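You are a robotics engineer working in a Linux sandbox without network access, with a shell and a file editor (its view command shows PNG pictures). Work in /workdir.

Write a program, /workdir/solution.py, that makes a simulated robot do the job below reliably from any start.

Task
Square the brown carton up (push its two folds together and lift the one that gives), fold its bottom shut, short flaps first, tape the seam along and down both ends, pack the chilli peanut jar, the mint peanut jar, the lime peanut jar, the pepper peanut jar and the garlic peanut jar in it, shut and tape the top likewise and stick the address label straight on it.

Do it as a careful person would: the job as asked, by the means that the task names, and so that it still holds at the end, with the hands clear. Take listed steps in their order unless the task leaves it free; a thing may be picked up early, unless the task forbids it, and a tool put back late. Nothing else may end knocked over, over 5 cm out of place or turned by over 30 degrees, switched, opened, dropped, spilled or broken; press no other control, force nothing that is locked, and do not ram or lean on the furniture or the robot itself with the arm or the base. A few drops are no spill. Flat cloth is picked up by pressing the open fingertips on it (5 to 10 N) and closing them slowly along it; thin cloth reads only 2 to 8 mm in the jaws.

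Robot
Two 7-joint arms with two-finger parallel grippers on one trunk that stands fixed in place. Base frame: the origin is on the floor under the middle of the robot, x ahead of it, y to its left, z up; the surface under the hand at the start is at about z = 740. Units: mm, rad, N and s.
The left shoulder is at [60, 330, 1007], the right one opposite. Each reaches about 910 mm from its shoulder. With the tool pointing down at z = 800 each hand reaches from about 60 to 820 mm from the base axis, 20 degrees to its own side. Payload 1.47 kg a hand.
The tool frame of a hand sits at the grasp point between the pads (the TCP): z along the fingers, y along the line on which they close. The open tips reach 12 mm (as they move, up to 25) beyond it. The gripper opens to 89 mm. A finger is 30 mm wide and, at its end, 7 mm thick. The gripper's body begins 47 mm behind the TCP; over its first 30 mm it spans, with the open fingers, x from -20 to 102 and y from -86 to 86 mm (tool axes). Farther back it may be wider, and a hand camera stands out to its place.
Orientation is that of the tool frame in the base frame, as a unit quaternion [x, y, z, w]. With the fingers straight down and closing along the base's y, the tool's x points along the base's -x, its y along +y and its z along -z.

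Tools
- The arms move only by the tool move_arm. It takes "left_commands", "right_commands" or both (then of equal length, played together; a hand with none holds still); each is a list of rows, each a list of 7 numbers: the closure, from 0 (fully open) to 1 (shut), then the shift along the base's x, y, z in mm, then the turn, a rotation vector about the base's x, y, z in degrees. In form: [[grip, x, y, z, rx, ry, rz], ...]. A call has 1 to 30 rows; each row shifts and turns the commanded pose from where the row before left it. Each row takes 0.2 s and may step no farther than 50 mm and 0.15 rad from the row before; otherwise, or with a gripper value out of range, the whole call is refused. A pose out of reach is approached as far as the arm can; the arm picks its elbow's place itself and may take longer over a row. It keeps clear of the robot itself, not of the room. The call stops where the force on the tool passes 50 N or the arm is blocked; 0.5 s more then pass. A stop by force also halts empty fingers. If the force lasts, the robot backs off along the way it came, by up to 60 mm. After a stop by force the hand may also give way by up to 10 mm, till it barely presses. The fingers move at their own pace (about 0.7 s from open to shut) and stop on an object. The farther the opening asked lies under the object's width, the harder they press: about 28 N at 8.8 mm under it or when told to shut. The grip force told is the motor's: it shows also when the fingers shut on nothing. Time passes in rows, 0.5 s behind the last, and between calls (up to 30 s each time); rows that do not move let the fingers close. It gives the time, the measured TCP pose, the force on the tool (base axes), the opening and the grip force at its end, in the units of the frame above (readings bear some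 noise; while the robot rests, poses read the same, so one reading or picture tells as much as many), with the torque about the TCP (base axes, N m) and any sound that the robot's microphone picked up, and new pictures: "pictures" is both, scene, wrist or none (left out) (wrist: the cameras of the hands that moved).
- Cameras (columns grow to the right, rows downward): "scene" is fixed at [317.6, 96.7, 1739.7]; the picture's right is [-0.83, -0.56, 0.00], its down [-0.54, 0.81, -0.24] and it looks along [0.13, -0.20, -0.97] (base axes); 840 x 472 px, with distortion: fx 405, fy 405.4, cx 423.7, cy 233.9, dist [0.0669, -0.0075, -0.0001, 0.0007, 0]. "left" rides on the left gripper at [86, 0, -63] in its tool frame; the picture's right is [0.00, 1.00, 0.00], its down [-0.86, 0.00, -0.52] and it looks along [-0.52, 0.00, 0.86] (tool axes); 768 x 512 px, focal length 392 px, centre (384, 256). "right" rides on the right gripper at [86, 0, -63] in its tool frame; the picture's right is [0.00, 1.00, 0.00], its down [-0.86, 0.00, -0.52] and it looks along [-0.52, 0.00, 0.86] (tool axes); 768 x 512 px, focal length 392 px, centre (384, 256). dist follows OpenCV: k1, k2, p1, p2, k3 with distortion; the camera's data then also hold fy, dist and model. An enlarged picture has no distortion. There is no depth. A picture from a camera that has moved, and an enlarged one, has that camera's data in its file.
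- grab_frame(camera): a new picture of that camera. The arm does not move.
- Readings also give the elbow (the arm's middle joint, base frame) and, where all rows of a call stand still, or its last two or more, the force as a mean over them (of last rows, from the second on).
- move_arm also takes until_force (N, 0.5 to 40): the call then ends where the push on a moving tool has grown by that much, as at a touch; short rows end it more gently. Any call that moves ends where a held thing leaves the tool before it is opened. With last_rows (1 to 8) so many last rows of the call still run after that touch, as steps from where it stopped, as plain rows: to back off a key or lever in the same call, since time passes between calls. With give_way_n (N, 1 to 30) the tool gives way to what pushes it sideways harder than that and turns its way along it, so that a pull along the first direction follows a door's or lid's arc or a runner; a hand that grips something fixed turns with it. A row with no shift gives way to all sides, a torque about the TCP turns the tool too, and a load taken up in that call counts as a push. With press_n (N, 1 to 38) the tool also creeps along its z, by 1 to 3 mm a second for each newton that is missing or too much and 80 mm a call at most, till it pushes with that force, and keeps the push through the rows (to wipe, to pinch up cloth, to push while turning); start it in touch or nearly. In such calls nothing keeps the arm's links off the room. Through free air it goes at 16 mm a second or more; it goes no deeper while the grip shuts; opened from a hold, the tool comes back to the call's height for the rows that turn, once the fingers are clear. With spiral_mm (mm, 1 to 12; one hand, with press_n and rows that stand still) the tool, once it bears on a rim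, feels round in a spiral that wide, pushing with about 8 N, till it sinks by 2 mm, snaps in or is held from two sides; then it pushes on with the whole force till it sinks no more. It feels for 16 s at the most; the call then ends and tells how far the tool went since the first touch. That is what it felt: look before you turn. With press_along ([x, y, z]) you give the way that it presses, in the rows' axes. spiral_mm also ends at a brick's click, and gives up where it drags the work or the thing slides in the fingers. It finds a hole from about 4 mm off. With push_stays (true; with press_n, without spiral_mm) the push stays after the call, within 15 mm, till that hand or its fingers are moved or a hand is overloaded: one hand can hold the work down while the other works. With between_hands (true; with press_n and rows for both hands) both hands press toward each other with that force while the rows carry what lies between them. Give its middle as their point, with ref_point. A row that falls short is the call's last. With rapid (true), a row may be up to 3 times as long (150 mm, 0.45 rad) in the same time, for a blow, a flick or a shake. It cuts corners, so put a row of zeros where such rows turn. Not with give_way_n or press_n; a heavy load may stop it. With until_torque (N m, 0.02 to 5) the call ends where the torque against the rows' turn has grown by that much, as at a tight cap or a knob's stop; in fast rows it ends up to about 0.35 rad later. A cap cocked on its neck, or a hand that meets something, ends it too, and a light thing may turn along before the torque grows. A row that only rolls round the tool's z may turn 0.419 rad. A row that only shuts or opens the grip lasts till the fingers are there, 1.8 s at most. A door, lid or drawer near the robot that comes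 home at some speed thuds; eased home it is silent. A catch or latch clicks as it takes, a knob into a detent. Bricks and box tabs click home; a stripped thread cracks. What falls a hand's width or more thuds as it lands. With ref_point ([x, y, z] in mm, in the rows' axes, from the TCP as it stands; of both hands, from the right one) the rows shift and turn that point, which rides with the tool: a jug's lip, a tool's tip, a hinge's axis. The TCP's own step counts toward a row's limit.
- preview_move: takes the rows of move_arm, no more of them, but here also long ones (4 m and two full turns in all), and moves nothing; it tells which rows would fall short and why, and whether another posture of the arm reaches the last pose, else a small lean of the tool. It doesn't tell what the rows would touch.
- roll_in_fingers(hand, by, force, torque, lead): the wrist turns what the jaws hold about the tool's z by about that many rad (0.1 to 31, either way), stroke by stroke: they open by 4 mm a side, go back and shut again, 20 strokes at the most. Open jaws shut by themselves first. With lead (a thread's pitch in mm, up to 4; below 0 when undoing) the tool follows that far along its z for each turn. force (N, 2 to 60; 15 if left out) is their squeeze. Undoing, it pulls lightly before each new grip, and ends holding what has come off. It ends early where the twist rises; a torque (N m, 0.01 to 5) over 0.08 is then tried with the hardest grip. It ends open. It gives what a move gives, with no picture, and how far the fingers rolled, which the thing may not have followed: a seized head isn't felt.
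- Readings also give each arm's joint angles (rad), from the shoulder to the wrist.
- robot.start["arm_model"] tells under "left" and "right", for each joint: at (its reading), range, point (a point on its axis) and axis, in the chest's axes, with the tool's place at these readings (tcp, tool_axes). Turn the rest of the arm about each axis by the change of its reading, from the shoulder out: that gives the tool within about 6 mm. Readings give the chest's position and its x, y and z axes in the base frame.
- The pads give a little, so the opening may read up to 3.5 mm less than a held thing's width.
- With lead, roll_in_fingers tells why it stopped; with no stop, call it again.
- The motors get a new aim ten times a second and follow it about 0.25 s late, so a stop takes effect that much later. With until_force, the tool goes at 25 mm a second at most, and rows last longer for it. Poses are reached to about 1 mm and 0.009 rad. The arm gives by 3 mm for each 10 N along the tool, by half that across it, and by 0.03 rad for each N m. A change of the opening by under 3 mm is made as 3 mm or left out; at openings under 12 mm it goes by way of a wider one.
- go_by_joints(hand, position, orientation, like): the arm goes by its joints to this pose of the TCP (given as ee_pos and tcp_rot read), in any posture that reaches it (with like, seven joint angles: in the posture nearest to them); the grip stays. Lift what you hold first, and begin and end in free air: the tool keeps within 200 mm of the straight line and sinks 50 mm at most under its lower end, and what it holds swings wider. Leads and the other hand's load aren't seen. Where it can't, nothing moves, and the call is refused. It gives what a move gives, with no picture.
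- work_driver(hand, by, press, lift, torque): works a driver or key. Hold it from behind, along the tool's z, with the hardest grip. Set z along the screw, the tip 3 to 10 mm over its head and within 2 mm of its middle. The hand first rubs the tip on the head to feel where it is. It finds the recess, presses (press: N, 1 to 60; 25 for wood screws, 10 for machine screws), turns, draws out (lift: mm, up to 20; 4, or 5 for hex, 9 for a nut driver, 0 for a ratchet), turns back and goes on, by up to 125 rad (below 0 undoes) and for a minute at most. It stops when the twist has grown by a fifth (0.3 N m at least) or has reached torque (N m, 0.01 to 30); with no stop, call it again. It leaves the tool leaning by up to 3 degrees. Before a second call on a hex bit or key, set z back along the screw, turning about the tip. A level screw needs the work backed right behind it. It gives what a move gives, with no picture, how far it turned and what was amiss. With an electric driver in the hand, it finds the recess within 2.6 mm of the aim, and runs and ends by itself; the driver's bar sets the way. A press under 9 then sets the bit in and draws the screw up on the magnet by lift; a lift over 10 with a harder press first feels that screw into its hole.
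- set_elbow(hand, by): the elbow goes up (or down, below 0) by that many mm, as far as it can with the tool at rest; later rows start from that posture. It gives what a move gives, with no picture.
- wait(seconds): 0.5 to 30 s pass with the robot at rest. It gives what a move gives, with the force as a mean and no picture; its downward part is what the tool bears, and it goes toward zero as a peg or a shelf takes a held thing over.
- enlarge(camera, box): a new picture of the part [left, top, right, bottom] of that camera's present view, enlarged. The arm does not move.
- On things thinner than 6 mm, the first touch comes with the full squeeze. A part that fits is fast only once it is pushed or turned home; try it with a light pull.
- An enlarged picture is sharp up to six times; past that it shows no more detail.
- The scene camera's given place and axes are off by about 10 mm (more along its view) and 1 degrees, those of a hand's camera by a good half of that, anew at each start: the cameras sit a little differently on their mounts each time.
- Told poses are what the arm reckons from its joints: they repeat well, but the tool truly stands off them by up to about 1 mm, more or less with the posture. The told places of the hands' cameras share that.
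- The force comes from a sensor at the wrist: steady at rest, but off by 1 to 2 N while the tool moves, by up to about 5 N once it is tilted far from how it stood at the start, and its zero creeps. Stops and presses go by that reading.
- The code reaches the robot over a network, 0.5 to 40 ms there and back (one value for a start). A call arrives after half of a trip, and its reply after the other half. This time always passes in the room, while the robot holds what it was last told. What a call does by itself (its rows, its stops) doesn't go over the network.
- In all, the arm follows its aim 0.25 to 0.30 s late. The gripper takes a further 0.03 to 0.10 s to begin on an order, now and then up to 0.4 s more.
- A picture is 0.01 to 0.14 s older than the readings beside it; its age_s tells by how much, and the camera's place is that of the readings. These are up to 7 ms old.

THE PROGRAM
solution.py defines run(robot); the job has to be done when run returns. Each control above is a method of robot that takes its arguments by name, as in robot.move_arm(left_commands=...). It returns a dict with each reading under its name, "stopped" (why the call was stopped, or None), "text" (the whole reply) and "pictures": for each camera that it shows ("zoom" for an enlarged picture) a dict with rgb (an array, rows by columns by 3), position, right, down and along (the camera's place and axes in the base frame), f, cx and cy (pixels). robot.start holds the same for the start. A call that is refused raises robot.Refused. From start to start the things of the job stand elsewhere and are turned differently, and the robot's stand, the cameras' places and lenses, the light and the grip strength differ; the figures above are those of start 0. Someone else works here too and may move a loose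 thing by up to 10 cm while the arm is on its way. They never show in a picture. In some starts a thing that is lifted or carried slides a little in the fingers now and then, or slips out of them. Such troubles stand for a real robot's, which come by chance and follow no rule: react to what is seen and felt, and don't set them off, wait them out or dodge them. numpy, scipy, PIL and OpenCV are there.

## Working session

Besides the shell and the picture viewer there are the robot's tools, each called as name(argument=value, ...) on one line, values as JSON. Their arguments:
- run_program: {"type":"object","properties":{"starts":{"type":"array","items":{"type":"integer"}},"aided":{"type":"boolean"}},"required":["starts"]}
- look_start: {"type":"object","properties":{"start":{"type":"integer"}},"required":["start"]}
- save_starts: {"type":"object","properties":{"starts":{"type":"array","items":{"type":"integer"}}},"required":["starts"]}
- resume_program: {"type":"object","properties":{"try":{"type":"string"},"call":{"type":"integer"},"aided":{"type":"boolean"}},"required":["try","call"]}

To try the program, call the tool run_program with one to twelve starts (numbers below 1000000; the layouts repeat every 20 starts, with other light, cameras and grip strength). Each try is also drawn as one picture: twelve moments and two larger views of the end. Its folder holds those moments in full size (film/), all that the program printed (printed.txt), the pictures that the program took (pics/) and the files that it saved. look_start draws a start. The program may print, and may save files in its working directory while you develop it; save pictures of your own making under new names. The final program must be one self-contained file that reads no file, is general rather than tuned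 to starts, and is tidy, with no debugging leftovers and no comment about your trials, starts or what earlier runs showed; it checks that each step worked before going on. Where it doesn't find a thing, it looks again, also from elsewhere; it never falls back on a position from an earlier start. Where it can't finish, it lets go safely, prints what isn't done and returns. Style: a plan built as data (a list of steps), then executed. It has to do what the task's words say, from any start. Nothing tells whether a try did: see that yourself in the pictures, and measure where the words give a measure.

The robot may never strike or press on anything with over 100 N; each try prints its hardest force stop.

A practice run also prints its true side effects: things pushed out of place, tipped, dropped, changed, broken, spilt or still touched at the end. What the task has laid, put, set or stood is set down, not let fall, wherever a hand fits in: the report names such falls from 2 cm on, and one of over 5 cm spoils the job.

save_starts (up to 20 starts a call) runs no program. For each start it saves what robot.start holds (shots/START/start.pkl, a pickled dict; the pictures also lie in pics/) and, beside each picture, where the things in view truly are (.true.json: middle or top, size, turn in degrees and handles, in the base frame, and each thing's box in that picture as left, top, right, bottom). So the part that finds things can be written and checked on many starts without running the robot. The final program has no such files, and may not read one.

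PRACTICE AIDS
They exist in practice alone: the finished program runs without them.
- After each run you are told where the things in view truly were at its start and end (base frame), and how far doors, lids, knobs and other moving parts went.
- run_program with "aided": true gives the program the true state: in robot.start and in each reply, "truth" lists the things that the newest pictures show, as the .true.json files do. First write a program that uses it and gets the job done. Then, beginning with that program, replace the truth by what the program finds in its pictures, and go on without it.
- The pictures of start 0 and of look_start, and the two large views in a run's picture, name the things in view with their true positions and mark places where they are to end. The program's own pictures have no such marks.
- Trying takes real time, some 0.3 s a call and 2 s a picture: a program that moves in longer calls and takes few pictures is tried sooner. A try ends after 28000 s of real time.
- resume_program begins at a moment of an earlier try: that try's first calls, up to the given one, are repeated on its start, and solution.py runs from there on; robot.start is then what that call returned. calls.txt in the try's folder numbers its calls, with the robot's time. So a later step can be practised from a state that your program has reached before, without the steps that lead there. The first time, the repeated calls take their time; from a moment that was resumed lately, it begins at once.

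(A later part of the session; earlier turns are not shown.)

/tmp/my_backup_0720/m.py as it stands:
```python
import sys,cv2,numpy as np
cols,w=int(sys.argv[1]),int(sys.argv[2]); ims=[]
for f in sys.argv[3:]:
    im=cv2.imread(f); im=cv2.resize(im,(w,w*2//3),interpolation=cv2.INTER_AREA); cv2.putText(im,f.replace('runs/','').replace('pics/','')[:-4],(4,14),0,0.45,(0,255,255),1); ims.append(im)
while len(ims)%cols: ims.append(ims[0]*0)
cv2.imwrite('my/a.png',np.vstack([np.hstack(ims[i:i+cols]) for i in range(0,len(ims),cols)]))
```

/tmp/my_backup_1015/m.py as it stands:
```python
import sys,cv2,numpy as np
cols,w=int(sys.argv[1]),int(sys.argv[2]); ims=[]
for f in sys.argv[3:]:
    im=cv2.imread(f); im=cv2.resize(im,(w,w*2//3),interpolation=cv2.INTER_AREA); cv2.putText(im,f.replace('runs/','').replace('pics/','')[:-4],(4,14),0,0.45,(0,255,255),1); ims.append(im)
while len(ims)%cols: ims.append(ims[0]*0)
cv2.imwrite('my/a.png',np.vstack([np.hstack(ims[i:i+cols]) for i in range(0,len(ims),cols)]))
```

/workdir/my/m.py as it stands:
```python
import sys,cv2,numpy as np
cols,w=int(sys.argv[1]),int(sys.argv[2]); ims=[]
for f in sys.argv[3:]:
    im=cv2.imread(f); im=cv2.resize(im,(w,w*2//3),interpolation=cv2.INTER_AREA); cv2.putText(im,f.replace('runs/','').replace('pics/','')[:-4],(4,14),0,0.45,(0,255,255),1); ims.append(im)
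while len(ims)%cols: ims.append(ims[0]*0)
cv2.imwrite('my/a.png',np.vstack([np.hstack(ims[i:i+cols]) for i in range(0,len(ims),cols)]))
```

```bash
cd /workdir; cat my/p1_eyes.py
```

```text
# ---------------------------------------------------------------- seeing

# Each colour as margins that are all positive for it; from log red/green, log blue/green and log brightness.
COLOURS = {
    'brown': lambda r, b, light: [(r - b - 0.21) / 0.15, (r + 0.08) / 0.1, (0.67 - r) / 0.1],
    'brown or red': lambda r, b, light: [(r - b - 0.21) / 0.15, (r + 0.08) / 0.1],
    'red': lambda r, b, light: [(r - 1.2 * abs(b) - 0.15) / 0.12, (0.35 - abs(b)) / 0.12],
    'green': lambda r, b, light: [(-0.42 - r - b) / 0.15, (-0.13 - r) / 0.1, (-0.07 - b) / 0.1],
    'yellow': lambda r, b, light: [(-0.82 - b) / 0.25, (0.33 - r) / 0.07],
    'purple': lambda r, b, light: [(r - 0.19) / 0.12, (b - 0.33) / 0.15],
    'dark': lambda r, b, light: [(-0.4 - light) / 0.3, (0.2 - np.hypot(r, b)) / 0.08],
    'grey': lambda r, b, light: [(0.25 - light) / 0.2, (0.22 - np.hypot(r, b)) / 0.08],
    'white': lambda r, b, light: [(light - 0.05) / 0.2, (0.22 - np.hypot(r, b)) / 0.08],
}


def opened(image, size):
    return cv2.morphologyEx(image, cv2.MORPH_OPEN, np.ones((size, size)))


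def closed(image, size):
    return cv2.morphologyEx(image, cv2.MORPH_CLOSE, np.ones((size, size)))


class View:
    """A picture of a hand's camera, corrected for the camera's offset on its mount and for its colour cast."""

    def __init__(self, picture, mount, cast=0, rows=None):
        axes = np.stack([picture[k] for k in ('right', 'down', 'along')], 1)
        self.rgb, self.f, self.middle = picture['rgb'][:rows], picture['f'], V(picture['cx'], picture['cy']) - 0.5
        self.place = picture['position'] + axes @ mount[:3]
        self.axes = axes @ Rotation.from_rotvec(mount[3:], degrees=True).as_matrix()
        self.logs = np.log(cv2.GaussianBlur(self.rgb.astype(np.float32), (0, 0), 0.8) + 6) - np.float32(cast)
        self.maps = {}

    def rays(self, pixels):
        rays = np.c_[(pixels - self.middle) / self.f, np.ones(len(pixels))] @ self.axes.T
        return rays / np.linalg.norm(rays, axis=1, keepdims=True)

    def pixels(self, points):
        """Where the points appear that lie ahead of the camera."""
        seen = (points - self.place) @ self.axes
        seen = seen[seen[:, 2] > 20]
        return self.middle + self.f * seen[:, :2] / seen[:, 2:]

    def plan(self, image, corner, size):
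        """A level square of an image as seen from above, a pixel for each mm."""
        lens = V((self.f, 0, self.middle[0]), (0, self.f, self.middle[1]), (0, 0, 1))
        warp = lens @ self.axes.T @ np.c_[np.eye(3, 2), corner - self.place]
        return cv2.warpPerspective(image, warp, (size, size), flags=cv2.WARP_INVERSE_MAP | cv2.INTER_LINEAR,
                                   borderMode=cv2.BORDER_REPLICATE)

    def trace(self, image, guess, reach, swing):
        """The level line near a frame's x axis along which an image is brightest, as a frame, and the mean there."""
        line = np.linspace(-100, 100, 60)[:, None] * V(1, 0, 0)

        def mean(frame):
            return map_coordinates(image, self.pixels(frame.origin + line @ frame.R.T).T[::-1], order=1).mean()

        best = max((Frame(guess.point(0, v, 0), guess.yaw + yaw) for v in np.arange(-reach, reach, 0.5)
                    for yaw in np.arange(-swing, swing, 0.25)), key=mean)
        return best, mean(best)

    def likeness(self, colour):
        """For each pixel, 1 if it has the colour and -1 if not. A 'mottled' colour takes in fine detail too."""
        if colour.startswith('mottled'):
            detail = np.clip(((closed(self.logs, 11) - opened(self.logs, 11)).max(2) - 0.22) / 0.1, -1, 1)
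            return opened(closed(np.maximum(detail, self.likeness(colour.split()[1])), 25), 25)
        if colour not in self.maps:
            r, g, b = self.logs.transpose(2, 0, 1)
            like = np.clip(np.min(COLOURS[colour](r - g, b - g, g - np.median(g)), 0), -1, 1)
            if colour == 'dark':    # leave out thin lines, and the fingers, which reach in from the lower edge
                like = opened(like, 7)
                blobs = cv2.connectedComponents((like > 0).astype(np.uint8))[1]
                like[np.isin(blobs, blobs[-1]) & (blobs > 0)] = -1
            self.maps[colour] = like
        return self.maps[colour]

    def sums(self, colour, blur):
        """The likeness summed along the rows; with a blur, only its steps count."""
        if (colour, blur) not in self.maps:
            like = self.likeness(colour)
            steps = like - cv2.GaussianBlur(like, (0, 0), blur) if blur else like
            self.maps[colour, blur] = np.pad(np.cumsum(steps, 1), ((0, 0), (1, 0)))
        return self.maps[colour, blur]

    def cover(self, points, colour, blur=0):
        """The likeness summed over the outline of a convex body, and the outline's area in the picture."""
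        pixels, (rows, columns) = self.pixels(points), self.rgb.shape[:2]
        if len(pixels) < 3:
            return np.zeros(2)
        hull = pixels[cv2.convexHull(pixels.astype(np.float32), returnPoints=False)[:, 0]]
        hull = np.roll(hull, -hull[:, 1].argmin(), 0)
        top, lowest = hull[0, 1], hull[:, 1].argmax()
        y = np.arange(max(0, round(top)), min(rows, round(hull[lowest, 1]) + 1))
        share = np.minimum(y + 0.5, hull[lowest, 1]) - np.maximum(y - 0.5, top)
        sums, ends = self.sums(colour, blur), []
        for side in (hull[:lowest + 1], np.vstack([hull[:1], hull[:lowest - 1:-1]])):
            x = np.clip(np.interp(y, side[:, 1], side[:, 0]) + 0.5, 0, columns - 1e-3)
            k = x.astype(int)
            ends.append(np.stack([sums[y, k] + (x - k) * (sums[y, k + 1] - sums[y, k]), x]))
        return (ends[0] - ends[1]) @ share


CAMERA, CAMERA_TILT = V(86, 0, -63), 31                # in the tool's axes
OPEN_TIPS = V((15, -49.4, 12.2), (15, 49.4, 12.2))     # the edges of the open fingertips that face the camera
ABOVE_FINGERS = 300                                    # so many rows of a picture show no finger


def fingers(pictures):
    """The pixels of each open finger: the fingers are what stays dark in all pictures."""
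    grey = np.max([p['rgb'].mean(2) for p in pictures], 0)
    blobs = cv2.connectedComponents((grey < 1.6 * np.percentile(grey[-100:], 10)).astype(np.uint8))[1]
    return [blobs == np.bincount(side[side > 0]).argmax() for side in np.split(blobs[-1], 2)]


def tip_of(finger):
    rows, columns = np.nonzero(finger)
    top = np.sort(rows)[10]
    return V(columns[rows == top + 1].mean(), top - 0.5)


def colour_cast(pictures):
    """How far the colour of the grey fingers is from grey."""
    grey = np.any(fingers(pictures), 0)
    logs = np.log(np.mean([p['rgb'][grey] for p in pictures], (0, 1)) + 6)
    return logs - logs[1]


def calibrate(pictures, hand):
    """A camera's offset on its mount (mm, degrees), from pictures of which the last was taken at the pose given.

    With the right offset the rays to matched features meet, and the fingertips appear where they are.
    """
    sift = cv2.SIFT_create(1500, contrastThreshold=0.02)
    features = [sift.detectAndCompute(cv2.cvtColor(p['rgb'], cv2.COLOR_RGB2GRAY), None) for p in pictures]
    pairs = []
    for i, j in combinations(range(len(pictures)), 2):
        (spots, marks), (other_spots, other_marks) = features[i], features[j]
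        matches = np.array([(spots[a.queryIdx].pt, other_spots[a.trainIdx].pt)
                            for a, b in cv2.BFMatcher().knnMatch(marks, other_marks, k=2)
                            if a.distance < 0.7 * b.distance]).reshape(-1, 2, 2) - 0.25
        pairs.append((i, j, matches[np.linalg.norm(matches[:, 0] - matches[:, 1], axis=1) > 8]))
    seen_tips = V(*map(tip_of, fingers(pictures)))

    def misses(mount):
        views, found = [View(p, mount) for p in pictures], [mount / (6, 6, 6, 0.6, 0.6, 0.6) * 0.3]
        found.append(np.tile((views[-1].pixels(hand.p + OPEN_TIPS @ hand.R.T) - seen_tips).ravel(), 25) / 2)
        for i, j, matches in pairs:
            base = unit(views[j].place - views[i].place)
            a, b = views[i].rays(matches[:, 0]), views[j].rays(matches[:, 1])
            spread = np.hypot(np.linalg.norm(np.cross(base, a), axis=1), np.linalg.norm(np.cross(base, b), axis=1))
            found.append(views[i].f * np.cross(a, b) @ base / spread)
        return np.concatenate(found)

    mount = np.zeros(6)
    for scale in (30, 8, 2, 0.7):
        mount = least_squares(misses, mount, loss='cauchy', f_scale=scale, x_scale=(6, 6, 6, 0.6, 0.6, 0.6)).x
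    print('   mount', np.round(mount, 2).tolist(), int((np.abs(misses(mount)) < 1).sum()), np.round(misses(mount)[6:10] * 2, 1))  #dev
    return mount


def box(x, y, z, n=2):
    """Points on the edges of a box."""
    points = np.stack(np.meshgrid(*[np.linspace(*span, n) for span in (x, y)], z), -1).reshape(-1, 3)
    return points[np.isin(points[:, 0], x) | np.isin(points[:, 1], y)]


def drum(x, y, radius, z):
    return V(*[(x + radius * cos(a), y + radius * sin(a), h) for a in range(0, 360, 15) for h in z])


class Shape(namedtuple('Shape', 'name parts grain least_fit', defaults=(0.25,))):
    """A thing made of convex parts (colour, points); grain is the step of a search for it, in mm."""

    def locate(self, views, guess, reach, swing):
        """Searches round a guess, by reach (mm) and swing (degrees). Returns the best frame and its fit, up to 1."""
        radius = max(np.hypot(*points.T[:2]).max() for _, points in self.parts)
        per_mm = np.degrees(1 / radius) if swing else 0

        def frame(x):
            return Frame(guess.origin + (x[0], x[1], 0), guess.yaw + x[2] * per_mm)

        def covers(x, blur):
            f = frame(x)
            return V(*[sum(view.cover(f.origin + points @ f.R.T, colour, blur) for view in views)
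                       for colour, points in self.parts])

        def steps(span):
            return np.linspace(-span, span, 2 * int(np.ceil(span / self.grain)) + 1)

        grid = product(steps(reach), steps(reach), steps(swing / per_mm if swing else 0))
        x = V(*max(grid, key=lambda x: covers(x, 50)[:, 0].sum()))
        for blur, size in ((20, self.grain / 2), (5, 1.5)):
            x = minimize(lambda x: -covers(x, blur)[:, 0].sum(), x, method='Nelder-Mead',
                         options=dict(initial_simplex=x + size * np.eye(4, 3), xatol=0.1, fatol=np.inf)).x
        likeness, area = covers(x, 0).T
        return frame(x), (likeness / (area + 50)).min()


class Disc(namedtuple('Disc', 'name colour radius height')):
    """A thing known by its round, level top."""

    least_fit = 0.47

    def locate(self, views, guess, reach, swing):
        """Searches a plan view for a ring of edges round the colour. Returns the best frame and its fit, up to 1."""
        y, x = np.mgrid[-30:31, -30:31]
        ring = np.exp(-(np.hypot(x, y) - self.radius) ** 2 / 1.5)
        ring = ring * np.exp(2j * np.arctan2(y, x)) / ring.sum()
        inside = np.hypot(x, y) < self.radius - 3
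        corner, size = guess.origin + (-reach - 30, -reach - 30, self.height), int(2 * reach + 61)
        fits = []
        for view in views:
            plan = view.plan(view.logs, corner, size)
            slope = cv2.Sobel(plan, -1, 1, 0) + 1j * cv2.Sobel(plan, -1, 0, 1)
            edges = (slope ** 2).sum(2) / ((np.abs(slope) ** 2).sum(2) + 0.15)
            roundness = cv2.filter2D(edges.real, -1, ring.real) + cv2.filter2D(edges.imag, -1, ring.imag)
            colour = cv2.filter2D(view.plan(view.likeness(self.colour), corner, size), -1, inside / inside.sum())
            fits.append(roundness * np.clip(colour + 0.4, 0, 1))
        fit = np.mean(np.sort(fits, 0)[-2:], 0)[30:-30, 30:-30]
        row, column = np.unravel_index(fit.argmax(), fit.shape)
        return Frame(guess.origin + (column - reach, row - reach, 0), guess.yaw), fit.max()


def nodded(pose, target):
    """The pose, turned about the line on which the fingers close so that its camera looks toward the target."""
    x, _, z = (target - pose.p) @ pose.R - CAMERA
    return pose._replace(R=pose.R @ ry(np.clip(np.degrees(np.arctan2(x, z)) + CAMERA_TILT, -40, 40)))


def eye_on(target, distance, yaw, pitch):
    """The pose from which a hand's camera looks at the target, along the yaw and by the pitch off the vertical."""
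    R = rz(yaw) @ ry(CAMERA_TILT - pitch) @ DOWN
    return Pose(target - R @ (CAMERA + distance * V(-sin(CAMERA_TILT), 0, cos(CAMERA_TILT))), R, 0)


class Job:
    """The robot, and what is known of the things."""

    def __init__(self, robot):
        self.robot, self.arms = robot, Arms(robot)
        self.mounts, self.casts, self.jars = {}, {}, {}
        self.carton = self.label = None
        self.gun = self.gun_home = None    # where the gun is known to lie, and where it belongs
        self.skew = 0                      # how the left hand is turned against the label

    def look(self, *hands, rows=None):
        pictures = {h: self.robot.grab_frame(camera=h)['pictures'][h] for h in hands}
        return [View(picture, self.mounts[h], self.casts[h], rows) for h, picture in pictures.items()]

    def find(self, shape, guess, *hands, reach=110, swing=20):
        """Looks for a thing round where it was last; if it is not seen, looks again from other places."""
        home = {h: self.arms.aim[h] for h in hands}
        for shift in (None, (0, 0, 70), (-50, 0, 120), (50, 0, 120)):
            if shift:
                elsewhere = {h: [nodded(pose.shifted(V(*shift)), guess.origin)] for h, pose in home.items()}
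                with suppress(OutOfReach):
                    self.arms.go(**elsewhere, rest=1)
            frame, fit = shape.locate(self.look(*hands), guess, reach, swing)
            if fit > shape.least_fit:
                return frame
        raise Unseen('the %s is not to be seen' % shape.name)

    def close_in(self, shape, frame, ways, eyes=None, **search):
        """Takes the hands up to a thing, until it is still seen where they went. ways(frame) gives their poses."""
        for _ in range(5):
            track = ways(frame)
            self.arms.go(**track, step=30, rest=1)
            self.arms.tare(*track)
            aimed, frame = frame, self.find(shape, frame, *(eyes or track), **search)
            if frame.near(aimed, 7, 4):
                return frame
        raise Failed('the %s does not stay in one place' % shape.name)
```

```bash
cd /workdir; cat my/p2_b.py
```

```text
# ---------------------------------------------------------------- the tape gun
# The gun's own axes, from its handle: x toward the head, y toward the roll, z up as it lies.

GUN_GRIP, GUN_LEAN = V(45, 0, 1), -33     # the TCP on the handle, and the hand's lean about the line on which it closes
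HANDLE_WIDTH, HANDLE_HEIGHT = 22.0, 34.0
TO_ROLLER, ROLLER_RADIUS = V(191.5, -33.5, 0), 12.0
ROLLER_END = Shape('roller', [('dark', drum(0, 0, ROLLER_RADIUS, (26,)) @ rx(90).T)], 6)
END_WALL, LID = 118.6, 5.0                # the outer faces, from the carton's middle and from its upper hinges
FAR, TOP, NEAR = (1, 0), (0, 1), (-1, 0)  # the outward normals (u, z) of the three faces that take tape


def roller_at(carton, u, z, tilt, push=(0, 0), longer=0, lean=GUN_LEAN):
    """The pose that has the roller at u, z over the seam while the carton bears on it with the force given.

    With a positive tilt the gun's head points toward the far end.
    """
    gun = np.stack([V(sin(tilt), 0, -cos(tilt)), V(cos(tilt), 0, sin(tilt)), V(0, -1, 0)], 1)
    lever = gun @ (TO_ROLLER + V(longer, 0, 0))
    force, soft = V(push[0], 0, push[1]), unit(np.cross(lever, V(0, 1, 0)))
    give = 1.5 * (force @ soft) * soft + 0.55 * force
    return Pose(carton.point(*(V(u, 0, z) - give - lever)), carton.R @ gun @ ry(lean) @ DOWN, 0)


def over_gun(gun, up, opening, R=ry(GUN_LEAN) @ DOWN):
    return gun.hand(GUN_GRIP + up * UP, R, opening, part=(0, 0, 0))


def gun_way(carton):
    """The stations at which the gun is swung round low over the table, and then raised and turned upright."""
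    stations = [((510, -560, TABLE + 100), rz(35)), ((550, -550, TABLE + 110), rz(125)),
                ((610, -480, carton.origin[2] + 170), rz(138) @ ry(30) @ rx(-45))]
    return [Pose(V(*p), R @ ry(GUN_LEAN) @ DOWN, 0) for p, R in stations] + [roller_at(carton, 150, 60, -30)]


def grasp_gun(arms, grip, width=HANDLE_WIDTH):
    """Brings the open fingers down to a pose at the gun's handle and shuts them."""
    arms.move('right', grip.shifted(80 * UP), grip.shifted(15 * UP), step=25)
    arms.move('right', grip, step=5)
    arms.grasp('right', GUN.name, width)


def lay_gun(job, grip):
    """Lowers the gun onto the table, lets go of it and looks that it lies at its place."""
    arms = job.arms
    arms.move('right', grip.opened(0).shifted(UP), step=5, rest=1, until_force=12)
    show(arms, 'gun down', ['right'])
    arms.release('right', grip.opening)
    arms.move('right', grip.shifted(40 * UP), grip.shifted(120 * UP), step=25, rest=1)
    gun = job.find(GUN, job.gun_home, 'right')
    arms.move('right', grip.opened(0).shifted(240 * UP))
    if not gun.near(job.gun_home, 35, 12):
        raise Missed('the tape gun does not lie at its place')
    job.gun = gun


# A way in which the gun can come to rest: its look, the shift and the turn of the grip on its handle, the handle's
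# width in that grip, and the roll that takes it toward its next side.
Rest = namedtuple('Rest', 'shape shift turn width roll')


def tipped(pitch, roll, up, *parts):
    return [points @ (ry(pitch) @ rx(roll)).T + up * UP for points in parts]


def on_its_roll(pitch, up, turn, roll):
    """The gun as it stands on its tape roll, with its head down by the pitch and its handle so much higher."""
    handle, tape, grip = tipped(pitch, -90, up, HANDLE, drum(*GUN_ROLL, 54, (-23, 23)), V(14, 0, 0))
    shape = GUN._replace(parts=[('red', handle), ('brown or red', tape)])
    return Rest(shape, grip - GUN_GRIP, turn, HANDLE_HEIGHT, rx(roll))


def plate_up():
    """The gun as it lies under its side plate, which hides all but the handle's end and the rim of the roll."""
    handle, rim, grip = tipped(-4, 180, -8, np.minimum(HANDLE, 35), box((112, 148), (68, 78), (-24,)), V(35, 0, -3))
    shape = GUN._replace(parts=[('red', handle), ('brown', rim)])
    return Rest(shape, grip - GUN_GRIP, 0, HANDLE_WIDTH, ry(-20) @ rx(72))


FLAT = Rest(GUN, V(0, 0, 0), 0, HANDLE_WIDTH, None)
RESTS = [FLAT, on_its_roll(-20, 3, 180, 45), on_its_roll(49, 137, 0, 72), plate_up()]
ROLLING_PLACE = Frame((450, -510, TABLE + 29), -5)
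REACHES = 685, 865    # how far from its shoulder an upright and a slanting hand get at the table


def spot_gun(job):
    """Looks from several places for the gun's handle, then for the rest of it. Returns its frame and its rest."""
    arms, views, found = job.arms, [], []
    places = [Frame(job.gun_home.origin + (x, 0, 0), 0) for x in (430, 200, 60)]
    with suppress(OutOfReach):
        arms.rise('right', TABLE + 300)
    arms.set_jaws('right', 0)
    for place, pitch in zip(places, (-20, -8, -8)):
        arms.swing('right', eye_on(place.point(-110, 0, 0), 470, 180, pitch), POSTURES['over fallen gun'])
        views += job.look('right', rows=ABOVE_FINGERS)
    for rest, (view, place) in product(RESTS, zip(views, places)):
        handle, _ = GUN._replace(parts=rest.shape.parts[:1]).locate([view], place, 240, 90)
        found += [(*rest.shape.locate(views, Frame(handle.origin, wrap(handle.yaw + turn)), 42, 30), rest)
                  for turn in (0, 180)]
    gun, fit, rest = max(found, key=lambda entry: entry[1] + 0.2 * (entry[2] is FLAT))
    print('   rest', [r is rest for r in RESTS].index(True), gun.origin, round(gun.yaw), np.round([100 * e[1] for e in found]).reshape(4, -1).max(1))  #dev
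    if fit < GUN.least_fit:
        raise Failed('the tape gun is not to be found lying so that it can be taken')
    return gun, rest


def roll_gun(arms, rest):
    """Rolls the gun sideways, sets it down, lets it tip onto its next side and turns the fingers out from under it."""
    upright = rz(rest.turn) @ AHEAD
    R = rest.roll @ upright
    arms.move('right', over_gun(ROLLING_PLACE, 100, 0, R), over_gun(ROLLING_PLACE, 70, 0, R), step=15, turn=5, rest=1)
    arms.tare('right')
    arms.shift('right', -64 * UP, step=3, until_force=2.5)
    show(arms, 'rolled', ['right'])
    arms.release('right', rest.width + 14)
    free = arms.aim['right'].toward(Pose(arms.aim['right'].p + 20 * UP, upright, JAWS), 0.45)
    drawn = free.shifted(-60 * free.R[:, 2])
    arms.move('right', free, drawn, step=5, turn=3)
    arms.move('right', drawn.shifted(120 * UP), over_gun(ROLLING_PLACE, 220, free.opening, upright), step=25)


def within_reach(pose):
    """The pose, drawn in to where the right arm reaches with ease."""
    return pose.shifted(rz(bearing('right', pose.p)) @ V(min(620 - stretch('right', pose.p), 0), 0, 0))


def over_fallen_gun(arms, pose):
    roll = V(0, 0, 0, 0, 0, 0, np.radians(wrap(bearing('right', pose.p) - pose.facing())))
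    arms.swing('right', within_reach(pose.at_height(TABLE + 300)), POSTURES['over fallen gun'] + roll)


def draw_gun_near(arms, part):
    """Reaches out with a slanting hand for a part of the gun, pinches it or bears on it, and draws the gun nearer."""
    outward, slant = bearing('right', part.origin), np.interp(stretch('right', part.origin), REACHES, (3, 45))
    fingers = rz(outward) @ V(sin(slant), 0, -cos(slant))
    closing = unit(np.cross(fingers, rz(outward + wrap(part.yaw - outward, 180))[:, 0]))
    grip = Pose(part.origin, np.stack([np.cross(closing, fingers), closing, fingers], 1), 60)
    grip = grip.shifted(max(TABLE + 7 - hand_outline(grip)[:, 2].min(), 0) * UP)
    before = grip.shifted(-30 * fingers)
    over_fallen_gun(arms, grip)
    arms.tare('right')
    if arms.move('right', before.shifted(70 * UP), before, grip, step=10, until_force=5):
        arms.press('right', -UP, 8)
    else:
        arms.set_jaws('right', HANDLE_WIDTH - 4)
    arms.shift('right', rz(outward) @ V(-170, 0, 0), step=6, until_force=15)
    show(arms, 'drawn', ['right'])
    arms.set_jaws('right', grip.opening)
    arms.shift('right', 100 * UP, step=15)


def bring_gun_home(job):
    """Finds the gun that has slipped in the fingers or out of them, turns it roll up and lays it at its place."""
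    arms, home = job.arms, job.gun_home

    def facing(gun):
        towards = bearing('right', gun.origin)
        return towards + np.clip(wrap(gun.yaw + rest.turn - towards), -165, 165)

    def grip(gun, up):
        return over_gun(gun.shifted(*rest.shift), up, 54, rz(facing(gun) - gun.yaw) @ AHEAD)

    def above(gun):
        over_fallen_gun(arms, grip(gun, 0))
        return dict(right=[within_reach(grip(gun, 140))])

    for _ in range(8):
        gun, rest = spot_gun(job)
        if stretch('right', grip(gun, 0).p) > min(REACHES):
            handle, head = [gun.shifted(*points.mean(0)) for _, points in rest.shape.parts]
            draw_gun_near(arms, handle if stretch('right', handle.origin) < max(REACHES) else head)
            continue
        with suppress(Missed, Unseen):
            gun = job.close_in(rest.shape, gun, above)
            grasp_gun(arms, grip(gun, 0), rest.width)
            arms.shift('right', 70 * UP, step=8)
            there = home if rest is FLAT else ROLLING_PLACE
            start, end = [Frame(grip(frame, 70).p, facing(frame)) for frame in (gun, there)]
            way = [start.toward(end, t) for t in (0.25, 0.5, 0.75, 1)]
            arms.move('right', *[Pose(frame.origin, frame.R @ AHEAD, 0) for frame in way], step=25, turn=5.5)
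            if rest is FLAT:
                return lay_gun(job, grip(home, 0))
            roll_gun(arms, rest)
    raise Failed('the tape gun cannot be laid at its place')


def take_gun(job):
    """Takes the gun by its handle and turns it upright over the carton."""
    arms = job.arms
    if not job.gun:
        bring_gun_home(job)
        job.carton = find_seam(*job.look('left'), job.carton, 20, 12) or job.carton
    arms.swing('right', over_gun(job.gun, 200, 0), POSTURES['over gun'])
    gun = job.close_in(GUN, job.gun, lambda frame: dict(right=[over_gun(frame, 110, 54)]))
    grasp_gun(arms, over_gun(gun, 0, 54))
    job.gun, job.gun_home = None, job.gun_home or gun
    arms.move('right', over_gun(gun, 70, 0), step=8)
    show(arms, 'gun', ['right'])
    arms.move('right', *gun_way(job.carton), step=25, turn=5.5)


class Roller:
    """Rolls the gun over the carton's faces, and corrects its aim by what it sees and feels."""

    def __init__(self, job):
        self.job, self.arms, self.carton = job, job.arms, job.carton
        self.longer, self.lean, self.proud = 3.0, GUN_LEAN - 5.5, {FAR: -2.0, TOP: 0.0, NEAR: 0.0}

    def pose(self, face, at, force=0, gap=0, tilt=None):
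        """The roller on a face, at a place u along the top or z down an end."""
        spot = V(at, LID) if face == TOP else V(face[0] * END_WALL, at)
        if tilt is None:
            tilt = {FAR: -37, TOP: np.interp(at, [-END_WALL, -80, 0], [28, 15, 0]), NEAR: 73}[face]
        middle = spot + (ROLLER_RADIUS + gap + self.proud[face]) * V(*face)
        return roller_at(self.carton, *middle, tilt, force * V(*face), self.longer, self.lean)

    def aloft(self, u, z, tilt):
        """The roller in the air, on the side of the seam that is away from the left hand."""
        return roller_at(self.carton.shifted(0, -20, 0), u, z, tilt, (0, 0), self.longer, self.lean)

    def hop(self, *poses):
        self.arms.move('right', *poses, step=14, turn=5)
        self.arms.tare('right')

    def sight(self):
        """Shows the roller to the left camera, over the seam, and learns how the gun sits in the fingers."""
        u, gap = 5, 18
        aimed = self.carton.shifted(u, 0, LID + ROLLER_RADIUS + gap)
        self.hop(self.pose(TOP, 60, gap=40, tilt=-20), self.pose(TOP, u, gap=gap, tilt=-15))
        for _ in range(5):
            view, = self.job.look('left')
            seen, fit = ROLLER_END.locate([view], aimed, 48, 0)
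            eye, end = aimed.local(view.place), aimed.local(seen.point(0, -26, 0))
            _, v, z = eye + (end - eye) * eye[0] / (eye[0] - end[0]) + V(0, 26, 0)
            print('   roller', round(fit, 2), 'aside %.1f longer %.1f' % (v, -z))  #dev
            if DRY: return  #dev
            if fit < 0:
                break
            self.lean -= np.degrees(v / TO_ROLLER[0])
            self.longer -= z
            if fit > 0.5 and np.hypot(v, z) < 4.5:
                return
            self.hop(self.pose(TOP, u, gap=gap, tilt=-15))
        raise Failed('the roller is not to be seen over the seam')

    def press(self, face, at, force):
        """Rolls to a place, and returns once the roller presses there."""
        for _ in range(8):
            self.arms.move('right', self.pose(face, at, force), step=6, turn=3, rest=1)
            felt = (self.arms.force('right') @ self.carton.R)[::2] @ face
            print('[%d] at %.0f felt %.1f longer %.1f' % (self.arms.robot.n, at, felt, self.longer), V(*self.proud.values()), self.arms.force('right') @ self.carton.R, self.arms.opening('right'), 'left', self.arms.force('left') @ self.carton.R)  #dev
            if DRY: self.arms.heard += 'rip'; return  #dev
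            excess = np.clip((felt - force) * (1.2 if face == FAR else 0.5), -3.5, 4)
            if face == TOP:
                self.longer += excess
            else:
                self.proud[face] += excess
            if felt > 0.7 * force:
                return
        raise Failed('the roller does not meet the carton')

    def lay(self, face, *places, force=6.5):
        """Rolls from place to place. Returns whether tape was heard to unwind on each stretch, and not to break."""
        unwound = True
        for at in places:
            before = len(self.arms.heard)
            self.press(face, at, force)
            unwound &= 'rip' in self.arms.heard[before:]
        return unwound and 'snap' not in self.arms.heard

    def cut(self, leg):
        """Tips the gun until its blade is heard to cut the tape at the near end."""
        self.arms.heard = ''
        for z in (-leg, -leg - 5):
            self.arms.move('right', self.pose(NEAR, z, 4, tilt=55), step=5, turn=2.5)
            for tilt in (47, 44, 41, 38):
                self.arms.move('right', self.pose(NEAR, z, 4, tilt=tilt), step=5, turn=2.5, rest=1)
                show(self.arms, f'cut {tilt}', ['right'], K=self.carton)
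                if 'snap' in self.arms.heard or DRY:
                    self.arms.move('right', self.pose(NEAR, z, gap=35, tilt=tilt), step=8)
                    return True
        self.arms.move('right', self.pose(NEAR, -leg, gap=35, tilt=45), step=8)
        return False


def across_seam(carton, gap):
    return on_flap(carton, (HOLD_U, SHORT, 3), (0, -1, 0), ry(-15) @ ACROSS, 90, SHORT, gap)


def beside_seam(carton, gap):
    return carton.hand((-40, 66, LID + gap), rx(-42) @ ACROSS, part=(-15, 0, tips(0)))


def hold_down(job, finger):
    """Holds the shut carton down with the left hand; finger(carton, gap) is its pose at a gap over the flaps."""
    arms, carton = job.arms, job.carton
    if np.linalg.norm(arms.aim['left'].p - finger(carton, 0).p) > 40:
        arms.move('left', arms.aim['left'].shifted(20 * UP), finger(carton, 20), finger(carton, 3), step=15)
        arms.tare('left')
        arms.move('left', finger(carton, -10), step=4, rest=2)
    arms.press('left', -UP, 22)


def run_strip(job, roller, leg):
    """Runs a strip up the far end, along the seam and down the near end. Returns whether it lies there in one piece."""
    carton, pose, edge = job.carton, roller.pose, END_WALL - 12
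    hold_down(job, across_seam)
    roller.sight()
    roller.hop(pose(TOP, 60, gap=30, tilt=-20), pose(TOP, END_WALL + 26, gap=25, tilt=-30), pose(FAR, -leg - 2, gap=12))
    roller.press(FAR, -leg - 2, 6)
    job.arms.heard = ''
    whole = roller.lay(FAR, -25, -3, force=6)
    roller.hop(pose(FAR, -3, gap=5), pose(FAR, LID + 22, tilt=-30), pose(TOP, edge, gap=8))
    if FORCE_RETRY and FORCE_RETRY.pop(): whole = False  #dev
    if not whole:
        return False
    roller.press(TOP, edge, 4.5)
    roller.press(TOP, 80, 6.5)
    if not roller.lay(TOP, 45):
        return False
    hold_down(job, beside_seam)
    whole = roller.lay(TOP, 0, -45, -78, -edge)
    roller.hop(pose(TOP, -edge, gap=6), pose(TOP, -END_WALL - 18, gap=3, tilt=50), pose(NEAR, -4, gap=9))
    roller.press(NEAR, -4, 6.5)
    whole &= roller.lay(NEAR, -leg)
    whole &= roller.cut(leg)
    roller.hop(roller.aloft(-170, 50, 25))
    whole &= find_seam(*job.look('left'), carton, 4, 1.5) is None or DRY
    roller.hop(roller.aloft(0, 60, 0), roller.aloft(150, 60, -30))
    if FORCE_RETRY and FORCE_RETRY.pop(): whole = False  #dev
    return whole


def tape_seam(job, leg):
    """Tapes the seam; over a strip that has broken or missed it, runs another."""
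    if not job.arms.holds['right']:
        take_gun(job)
    roller = Roller(job)
    for shorter in (0, 2, 4, 6):
        if run_strip(job, roller, leg - shorter):
            return
        print('The strip does not lie in one piece along the seam.')
    raise Failed('the seam cannot be taped')


def put_gun_back(job):
    """Takes the left hand off the carton, and lays the gun where it was."""
    arms, home, here = job.arms, job.gun_home, job.arms.aim['left']
    arms.move('left', here.shifted(20 * UP), here.shifted(V(-60, 130, 130)))
    try:
        arms.move('right', *gun_way(job.carton)[::-1], over_gun(home, 70, 0), step=25, turn=5.5)
        lay_gun(job, over_gun(home, 0, 54))
    except (Missed, Unseen) as trouble:
        print('Trying again: %s.' % trouble)
        bring_gun_home(job)


def ends_taped(job):
    """Returns whether both ends of the carton have tape under the seam, told by its colour against the card."""
    arms, ends = job.arms, ((-END_WALL, 32, 'left looking'), (END_WALL, 180, 'over label'))
    for h, (u, turn, posture) in zip(HANDS, ends):
        arms.swing(h, eye_on(job.carton.point(u, 0, -10), 240, job.carton.yaw + turn, 35), POSTURES[posture])
    job.carton = job.find(standing(job.carton, LID), job.carton, *HANDS)

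    def contrast(view, u):
        def colour(across):
            points = V(*[job.carton.point(u, v, z) for v in across for z in range(-24, -9, 2)])
            return np.median([map_coordinates(layer, view.pixels(points).T, order=1) for layer in view.logs.T], 1)

        print('   leg', u, np.round(colour((-10, 0, 10)) - colour((-65, -55, 55, 65)), 2).tolist(), np.round(colour((-65, -55)) - colour((55, 65)), 2).tolist())  #dev
        return np.linalg.norm(colour((-10, 0, 10)) - colour((-65, -55, 55, 65)))

    if FORCE_ENDS and FORCE_ENDS.pop(): return False  #dev
    if DRY: return True  #dev
    return min(map(contrast, job.look(*HANDS), (-END_WALL, END_WALL))) > 0.15


def check_tape(job, leg):
    """Tapes the seam once more if the tape does not reach down both ends."""
    if job.gun and ends_taped(job):
        return
    print('The tape does not reach down both ends.')
    tape_seam(job, leg)
    put_gun_back(job)
    if not ends_taped(job):
        raise Failed('the tape does not hold on the ends')
```

```bash
cd /workdir; cat my/jarh.py; cat my/h.sh; cat my/final.py; cat my/mk.sh; cat my/res.sh; cat my/gl.sh; ls runs/116_start130/pics | tail -40; cat runs/116_start130/printed.txt
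```

```text
def lay_at(job, name, x, y, yaw):
    """takes the standing jar with a slanting hand and lays it on its side"""
    arms = job.arms
    take_jar(job, name)
    if not job.jars[name].near(STOOD, 20):
        arms.move('left', at_jar(STOOD.origin, 8, -11, JAR_HELD, 85), step=25)
    set_jar_down(arms, at_jar(STOOD.origin, 8, -11)); job.jars[name] = STOOD
    swing_over(arms, at_jar(V(550, 330, 740), 8, 0))
    jar = job.close_in(LIDS[name], STOOD, lambda jar: dict(left=[at_jar(jar.origin + 100 * UP, 8, -10)]), swing=0)
    arms.move('left', at_jar(jar.origin + 90 * UP, 8, -35), turn=5)
    grip_jar(arms, name, at_jar(jar.origin, 8, -35, height=41))
    arms.move('left', at_jar(STOOD.origin, 8, -35, JAR_HELD, 110), step=15)
    arms.move('left', *[at_jar(STOOD.origin, 8, lean, JAR_HELD, 110) for lean in (10, 55)], step=15, turn=5)
    there = Frame((x, y, TABLE), yaw)
    arms.move('left', on_side(there, 110, -3, 55).opened(JAR_HELD), step=15, turn=5)
    set_jar_down(arms, on_side(there, LYING_GRIP, -3, 55))
    arms.move('left', on_side(there, 160, 0, 0))
def shove(job, x, y, yaw, way):
    arms = job.arms
    axis = on_side(Frame((x, y, TABLE), yaw), JAR_RADIUS, 0, 0)
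    R = axis.R @ rx(way[2])
    pose = Pose(axis.p - (tips(36) + 19) * R[:, 2], R, 36)
    arms.move('left', pose.shifted(90 * UP), pose.shifted(45 * UP), step=15)
    arms.bear_down('left', 65, 7)
    arms.shift('left', V(*way[:2], 0), step=4, rest=2, until_force=15)
    show(arms, 'shoved', ['left'])
    arms.shift('left', 120 * UP, step=10)
def feedertest(robot, state, a):
    job = Job(robot, state=state)
    x, y, yaw, way = a
    for _ in range(5):
        try: lay_at(job, 'garlic', x, y, yaw); break
        except Missed as e: print(e)
    shove(job, x, y, yaw, way)
    if not DRY:
        job.robot.grab_frame(camera='left'); job.robot.grab_frame(camera='scene'); print('TRUE', job.robot.truth['garlic peanut jar'])
    with suppress(Failed): perform(job, PLAN[16])
def feedertest2(robot, state, a):
    job = Job(robot, state=state); arms = job.arms
    arms.adopt(*HANDS); arms.aim['left'] = arms.aim['left'].opened(JAR_HELD); arms.holds['left'] = 'garlic jar'
    x, y, yaw, way = a
    there = Frame((x, y, TABLE), yaw)
    arms.move('left', on_side(there, 110, -3, 55).opened(JAR_HELD), step=15, turn=5)
    set_jar_down(arms, on_side(there, LYING_GRIP, -3, 55))
    arms.move('left', on_side(there, 160, 0, 0))
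    shove(job, x, y, yaw, way)
    if not DRY:
        job.robot.grab_frame(camera='left'); job.robot.grab_frame(camera='scene'); print('TRUE', job.robot.truth['garlic peanut jar'])
    with suppress(Failed): perform(job, PLAN[16])
import sys
def drydraw(robot, state, places):
    job = Job(robot, state=state)
    for x, y, yaw in places:
        sys.stdout.write(f'--- {x} {y} {yaw} at {job.robot.n}\n')
        swing_over(job.arms, at_jar(V(490, 290, 0), 90, 20))
        stand_jar_up(job, 'garlic', Frame((x, y, 745), yaw))
#!/bin/bash
# usage: my/h.sh HARNESS FUNC RUN JOBN CALL ARGS
cd /workdir; (cat my/$1; printf 'STATE = %s\ndef run(robot):\n    %s(robot, STATE, %s)\n' "$(cat runs/$3/job_$4.txt)" $2 "$6") | my/mk.sh $3 $5 | grep -v "link 8" | cut -c1-200 | head -30
"""builds the final solution.py, without the development lines"""
import glob,re
parts=[open(f).read().strip('\n') for f in sorted(glob.glob('/workdir/my/p[0-3]_*.py'))]
s='\n\n\n'.join(parts)+'\n'
s=''.join(l for l in s.splitlines(True) if not l.rstrip().endswith('#dev') and not re.match(r'\s*(show|snap|joints|peek)\(',l))
s=s.replace(' and not DRY','').replace(' or DRY','')
assert 'DRY' not in s
compile(s,'solution.py','exec'); open('/workdir/solution.py','w').write(s); print(len(s.splitlines()),'lines')
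#!/bin/bash
# usage: my/mk.sh TRY CALL [calls to draw] < tail.py
cd /workdir; cat my/p0_core.py my/p1_*.py my/p2_*.py my/p3_*.py my/dev2.py my/true_see.py - > solution.py; python3 my/fake.py "$@"
#!/bin/bash
# usage: my/res.sh RUN JOBN FIRST LAST [CALL] : builds solution.py that resumes from the dumped state, at PLAN[FIRST..LAST]
cd /workdir; d=$(ls -d runs/$1* | head -1); n=${5:-$2}
printf 'STATE = %s\ndef run(robot):\n    resume(robot, STATE, %s, %s)\n' "$(cat $d/job_$2.txt)" $3 $4 | my/mk.sh $(basename $d) $n
#!/bin/bash
# log without the many candidate fits of one look
python3 - "$1" <<'PY'
import sys,re,collections
L=open(f'/workdir/runs/{sys.argv[1]}/log.txt').read().splitlines()
c=collections.Counter(l.split(']')[0] for l in L if 'see tape' in l)
for l in L:
    if 'see tape' in l and c[l.split(']')[0]]>1: continue
    print(l[:200])
PY
347_left.json
347_left.png
350_left.json
350_left.png
352_left.json
352_left.png
354_left.json
354_left.png
357_left.json
357_left.png
360_left.json
360_left.png
365_left.json
365_left.png
367_left.json
367_left.png
369_left.json
369_left.png
374_left.json
374_left.png
376_left.json
376_left.png
381_left.json
381_left.png
383_left.json
383_left.png
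400_left.json
400_left.png
405_left.json
405_left.png
407_left.json
407_left.png
413_left.json
413_left.png
415_left.json
415_left.png
417_left.json
417_left.png
419_left.json
419_left.png
Trying again: stopped in row 5 (right hand): the force on the tool passed its limit at 50 N (the readings are from after the stop); the commanded pose is now the measured one.
Trying again: the pepper jar has slipped out of the fingers.
Stopped: the fallen pepper jar is not to be seen.
Not done: pack the pepper peanut jar; pack the garlic peanut jar; square the carton for shutting its top; fold its top shut; take the tape gun; tape its top; put the tape gun back; check the tape on its top; peel the address label off its feeder; stick it on the carton; rub it down.
```

```bash
cd /workdir; python3 my/m.py 3 520 runs/116_start130/pics/{374,376,381,383,400,405,407,413,415}_left.png; tail -62 runs/116_start130/calls.txt | cut -c1-110; cat my/p2_a.py | head -150
```

```text
315 567.1 s move_arm
316 569.3 s go_by_joints
317 569.3 s grab_frame
318 591.5 s go_by_joints
319 593.2 s move_arm
320 594.2 s wait
321 594.2 s grab_frame
322 595.9 s move_arm
323 595.9 s grab_frame
324 597.6 s move_arm
325 597.6 s grab_frame
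326 599.0 s move_arm
327 601.3 s go_by_joints
328 603.1 s move_arm
329 604.1 s wait
330 604.1 s grab_frame
331 605.8 s move_arm
332 605.8 s grab_frame
333 607.7 s move_arm
334 608.8 s go_by_joints
335 610.5 s move_arm
336 611.5 s wait
337 611.5 s grab_frame
338 613.2 s move_arm
339 613.2 s grab_frame
340 615.1 s move_arm
341 619.0 s go_by_joints
342 622.0 s move_arm
343 623.0 s wait
344 624.8 s move_arm
345 626.0 s move_arm
346 627.1 s move_arm
347 628.3 s move_arm
348 629.5 s move_arm
349 633.0 s move_arm
350 635.4 s move_arm
351 636.8 s move_arm
352 640.6 s go_by_joints
353 642.4 s move_arm
354 643.4 s wait
355 643.4 s grab_frame
356 645.6 s move_arm
357 647.2 s go_by_joints
358 649.0 s move_arm
359 650.0 s wait
360 650.0 s grab_frame
361 651.8 s move_arm
362 651.8 s grab_frame
363 653.7 s move_arm
364 654.8 s go_by_joints
365 656.6 s move_arm
366 657.6 s wait
367 657.6 s grab_frame
368 659.7 s move_arm
369 659.7 s grab_frame
370 661.6 s move_arm
371 661.6 s grab_frame
372 663.8 s move_arm
373 663.8 s grab_frame
374 665.4 s move_arm
375 666.4 s move_arm
376 668.5 s move_arm
# ---------------------------------------------------------------- the carton

TABLE, BOARD = 740.0, 750.0
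TABLE_EDGE, SIDE_WALL = 295.0, 495.0
JAR_RADIUS, LID_RADIUS, JAR_HEIGHT = 26.0, 23.3, 76.0
LONG, SHORT = 117.0, 96.5            # from the carton's middle to the hinges of its short and long flaps
FLAP = 97.0                          # from a flap's hinge to its edge
HOLD_U = -62.0                       # where along the seam the left hand holds the flaps down
FOLD_A, FOLD_C = 115.0, -305.0       # the outer folds of the flat carton, from the middle of its lower long wall
WORK = Frame((510, -148, 0), -42)    # where both hands and the tape gun can get at the carton
PACK = Frame((435, -140, 0), -70)    # where the left hand reaches both it and the jars
BOTTOM_UP, UPRIGHT = TABLE + 193.5, TABLE + 98.0    # the height of its upper hinges

# Rough joint angles that tell the arm which of its postures to take for a pose.
POSTURES = {
    'left looking': (0.15, -0.4, 0.3, 2.08, 0.12, 1.45, -2.55),
    'right looking': (0.4, -0.25, 0.1, 1.92, 0.02, 1.56, -2.55),
    'lift fold': (0.54, 0.27, 0.2, 1.77, -0.21, 1.21, 0.49),
    'push fold': (0.17, -0.19, -0.3, 2.35, -0.4, 0.91, 1.13),
    'left at flap': (0.2, 0.3, 0.7, 1.6, 0.2, 1.2, -1.5),
    'right at flap': (0.05, 0.0, 0.1, 1.9, 0.08, 1.2, -0.7),
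    'right folding': (0.04, 0.17, 0.12, 1.8, 0.08, 1.1, 2.4),
    'left at end': (0.7, -0.28, 0.3, 2.4, -1.4, 0.6, -0.5),
    'left at lying end': (0.4, 0.0, 0.5, 2.4, -2.3, 0.5, 0.0),
    'right at lying end': (-0.3, 0.3, 0.0, 2.1, 0.6, 1.2, -1.3),
    'right at end': (-0.3, 0.75, 0.11, 1.43, 0.8, 1.53, -1.58),
    'over jars': (0.15, -0.1, 0.45, 1.92, 0.05, 1.3, 0.05),
    'with label': (0.55, 0.45, 0.2, 2.2, 0.8, -0.75, 1.2),
    'at feeder': (0.4, 0.45, 0.0, 1.55, 0.4, 0.9, 2.0),
    'over label': (0.2, 0.05, 0.05, 1.9, 0.0, 1.2, 0.95),
    'over gun': (-0.3, -0.3, -0.25, 2.45, 0.2, 0.65, 2.4),
    'over fallen gun': (-0.4, 0.0, -0.1, 1.95, 0.0, 1.25, 0.0),
}

FLAT_CARTON = Shape('flat carton', [('brown', box((-146, 146), (-306, 114), (1, 8)))], 20)
GUN_ROLL, ROLL_RADIUS = (130, 27), 56.0     # the middle of the tape roll, from the gun's handle
HANDLE = box((-57.5, 69), (-10, 10), (-13, 13.5))
GUN = Shape('tape gun', [('red', HANDLE), ('red', drum(*GUN_ROLL, 37, (26,)))], 14)
LABEL = Shape('address label', [('white', box((-57.5, 57.5), (-46, 46), (0,)))], 12)
LIDS = {name: Disc(name + ' jar', colour, LID_RADIUS, JAR_HEIGHT) for name, colour in
        dict(chilli='red', mint='green', lime='yellow', pepper='grey', garlic='purple').items()}
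SURVEY = [  # for each hand: its place, its turn about the vertical and its lean
    (((390, 160, 1080), 5, 0), ((400, -150, 1080), -5, 8)),
    (((480, 180, 1060), 15, 25), ((520, -260, 1040), -15, -5)),
    (((560, 60, 1060), 50, 5), ((560, -380, 1060), -45, 22)),
    (((620, 130, 1040), 95, 28), ((600, -330, 1050), -70, 0)),
    (((620, 110, 1060), 140, 5), ((620, -400, 1060), -120, 22)),
]


def standing(carton, top):
    """The squared carton, from the table up to a height over its upper hinges."""
    body = box((-LONG - 2, LONG + 2), (-SHORT - 2, SHORT + 2), (TABLE - carton.origin[2], top), 5)
    return Shape('carton', [('brown', body)], 20)


def survey(job):
    """Looks over the table from several sides, which calibrates the cameras, and finds the things."""
    arms, shots = job.arms, []
    stations = [{h: Pose(V(*p), rz(yaw) @ ry(lean) @ DOWN, JAWS) for h, (p, yaw, lean) in zip(HANDS, pair)}
                for pair in SURVEY]
    for h in HANDS:
        arms.swing(h, stations[0][h], POSTURES[h + ' looking'])
    for poses in stations:
        arms.go(**{h: [pose] for h, pose in poses.items()}, rest=2, pictures='wrist')
        shots.append(arms.reply['pictures'])
    views = {}
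    for h in HANDS:
        pictures = [shot[h] for shot in shots]
        job.mounts[h] = calibrate(pictures, Pose(arms.place(h), arms.axes(h), JAWS))
        job.casts[h] = colour_cast(pictures)
        views[h] = [View(p, job.mounts[h], job.casts[h]) for p in pictures]

    def spot(shape, hand, middle, reach, swing):
        frame, fit = shape.locate(views[hand][:4], Frame(middle, 0), reach, swing)
        if fit > shape.least_fit:
            return frame
        return job.find(shape, Frame(middle, 0), hand, reach=2 * reach, swing=2 * swing)

    job.carton = spot(FLAT_CARTON, 'right', (480, -140, TABLE), 100, 40)
    job.gun = spot(GUN, 'right', (410, -540, TABLE + 29), 90, 30)
    job.label = spot(LABEL, 'left', (690, 100, TABLE + 75), 80, 40)
    job.jars = {name: spot(lid, 'left', (460, 130, BOARD), 160, 0) for name, lid in LIDS.items()}


def jars_moved(job):
    """Notes where the jars stand that are in view. Returns whether one of them is not where it was."""
    views, before = job.look('left'), dict(job.jars)
    for name, foot in before.items():
        seen, fit = LIDS[name].locate(views, foot, 110, 0)
        if fit > Disc.least_fit:
            job.jars[name] = seen
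    return not all(job.jars[name].near(foot, 7) for name, foot in before.items())


def gap_to_drum(points, top, radius):
    """How near the points come to an upright drum with the top given."""
    x, y, z = (points - top).T
    return np.maximum(np.hypot(x, y) - radius, z).min()


def gaps_to_jars(job, points, but=None):
    return [gap_to_drum(points, foot.point(0, 0, JAR_HEIGHT), JAR_RADIUS)
            for name, foot in job.jars.items() if name != but]


def free_lane(job, poses):
    """Where along the folds to work, so that the left hand clears the jars and the right one the tape roll."""
    jars_moved(job)
    gun, fit = GUN.locate(job.look('right'), job.gun, 110, 20)
    roll = (gun if fit > GUN.least_fit else job.gun).point(*GUN_ROLL, 26)
    print('   roll', job.carton.local(roll), job.carton.local(job.gun.point(*GUN_ROLL, 26)))  #dev

    def merit(lane):
        left, right = [hand_outline(poses[h][-1].shifted(lane * job.carton.R[:, 0])) for h in HANDS]
        return min(*gaps_to_jars(job, left), gap_to_drum(right, roll, ROLL_RADIUS), 10) - 0.01 * abs(lane)

    print('   merits', np.round([merit(k) for k in range(-44, 45, 4)]))  #dev
    return max(range(-44, 45, 4), key=merit)


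def open_carton(job):
    """Pushes the two folds together, lifts the one that gives and bends the tube past square, so that it stays open."""
    arms, flat, lane = job.arms, job.carton, 0

    def pusher(y, z, lean, edge=-15):
        return flat.hand((lane, y, z), rx(lean - 90) @ ACROSS, part=(edge, 0, tips(0)))

    def lifter(y, z, lean=12):
        return flat.hand((lane, y, z), rx(lean) @ AHEAD, part=(0, 6.5, tips(0)))

    def fold_c(angle):
        return FOLD_C + min(135, 220 * (1 - cos(angle)))

    def push(angle, squeeze):
        return pusher(fold_c(angle) - 1 + squeeze, np.interp(angle, [20, 40, 60, 90], [0.5, 4, 7, 14]),
                      np.interp(angle, [35, 60, 90], [72, 88, 120]))

    def lift(angle, squeeze):
        arm = 230 - squeeze
        return lifter(fold_c(angle) + 193 + arm * cos(angle),
                      3 + arm * sin(angle) - np.interp(angle, [0, 50, 70], [9, 7, 8]),
                      np.interp(angle, [50, 90], [12, 2]))

    def top(angle, dz):
        return pusher(fold_c(90) + 135 + 230 * cos(angle), 5 + 230 * sin(angle) + dz, 122, 15)

    def beside_folds(*heights):
        return dict(left=[lifter(FOLD_A + 5, z + 0.5, 15) for z in heights],
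                    right=[pusher(FOLD_C - 12, z, 72) for z in heights])
```

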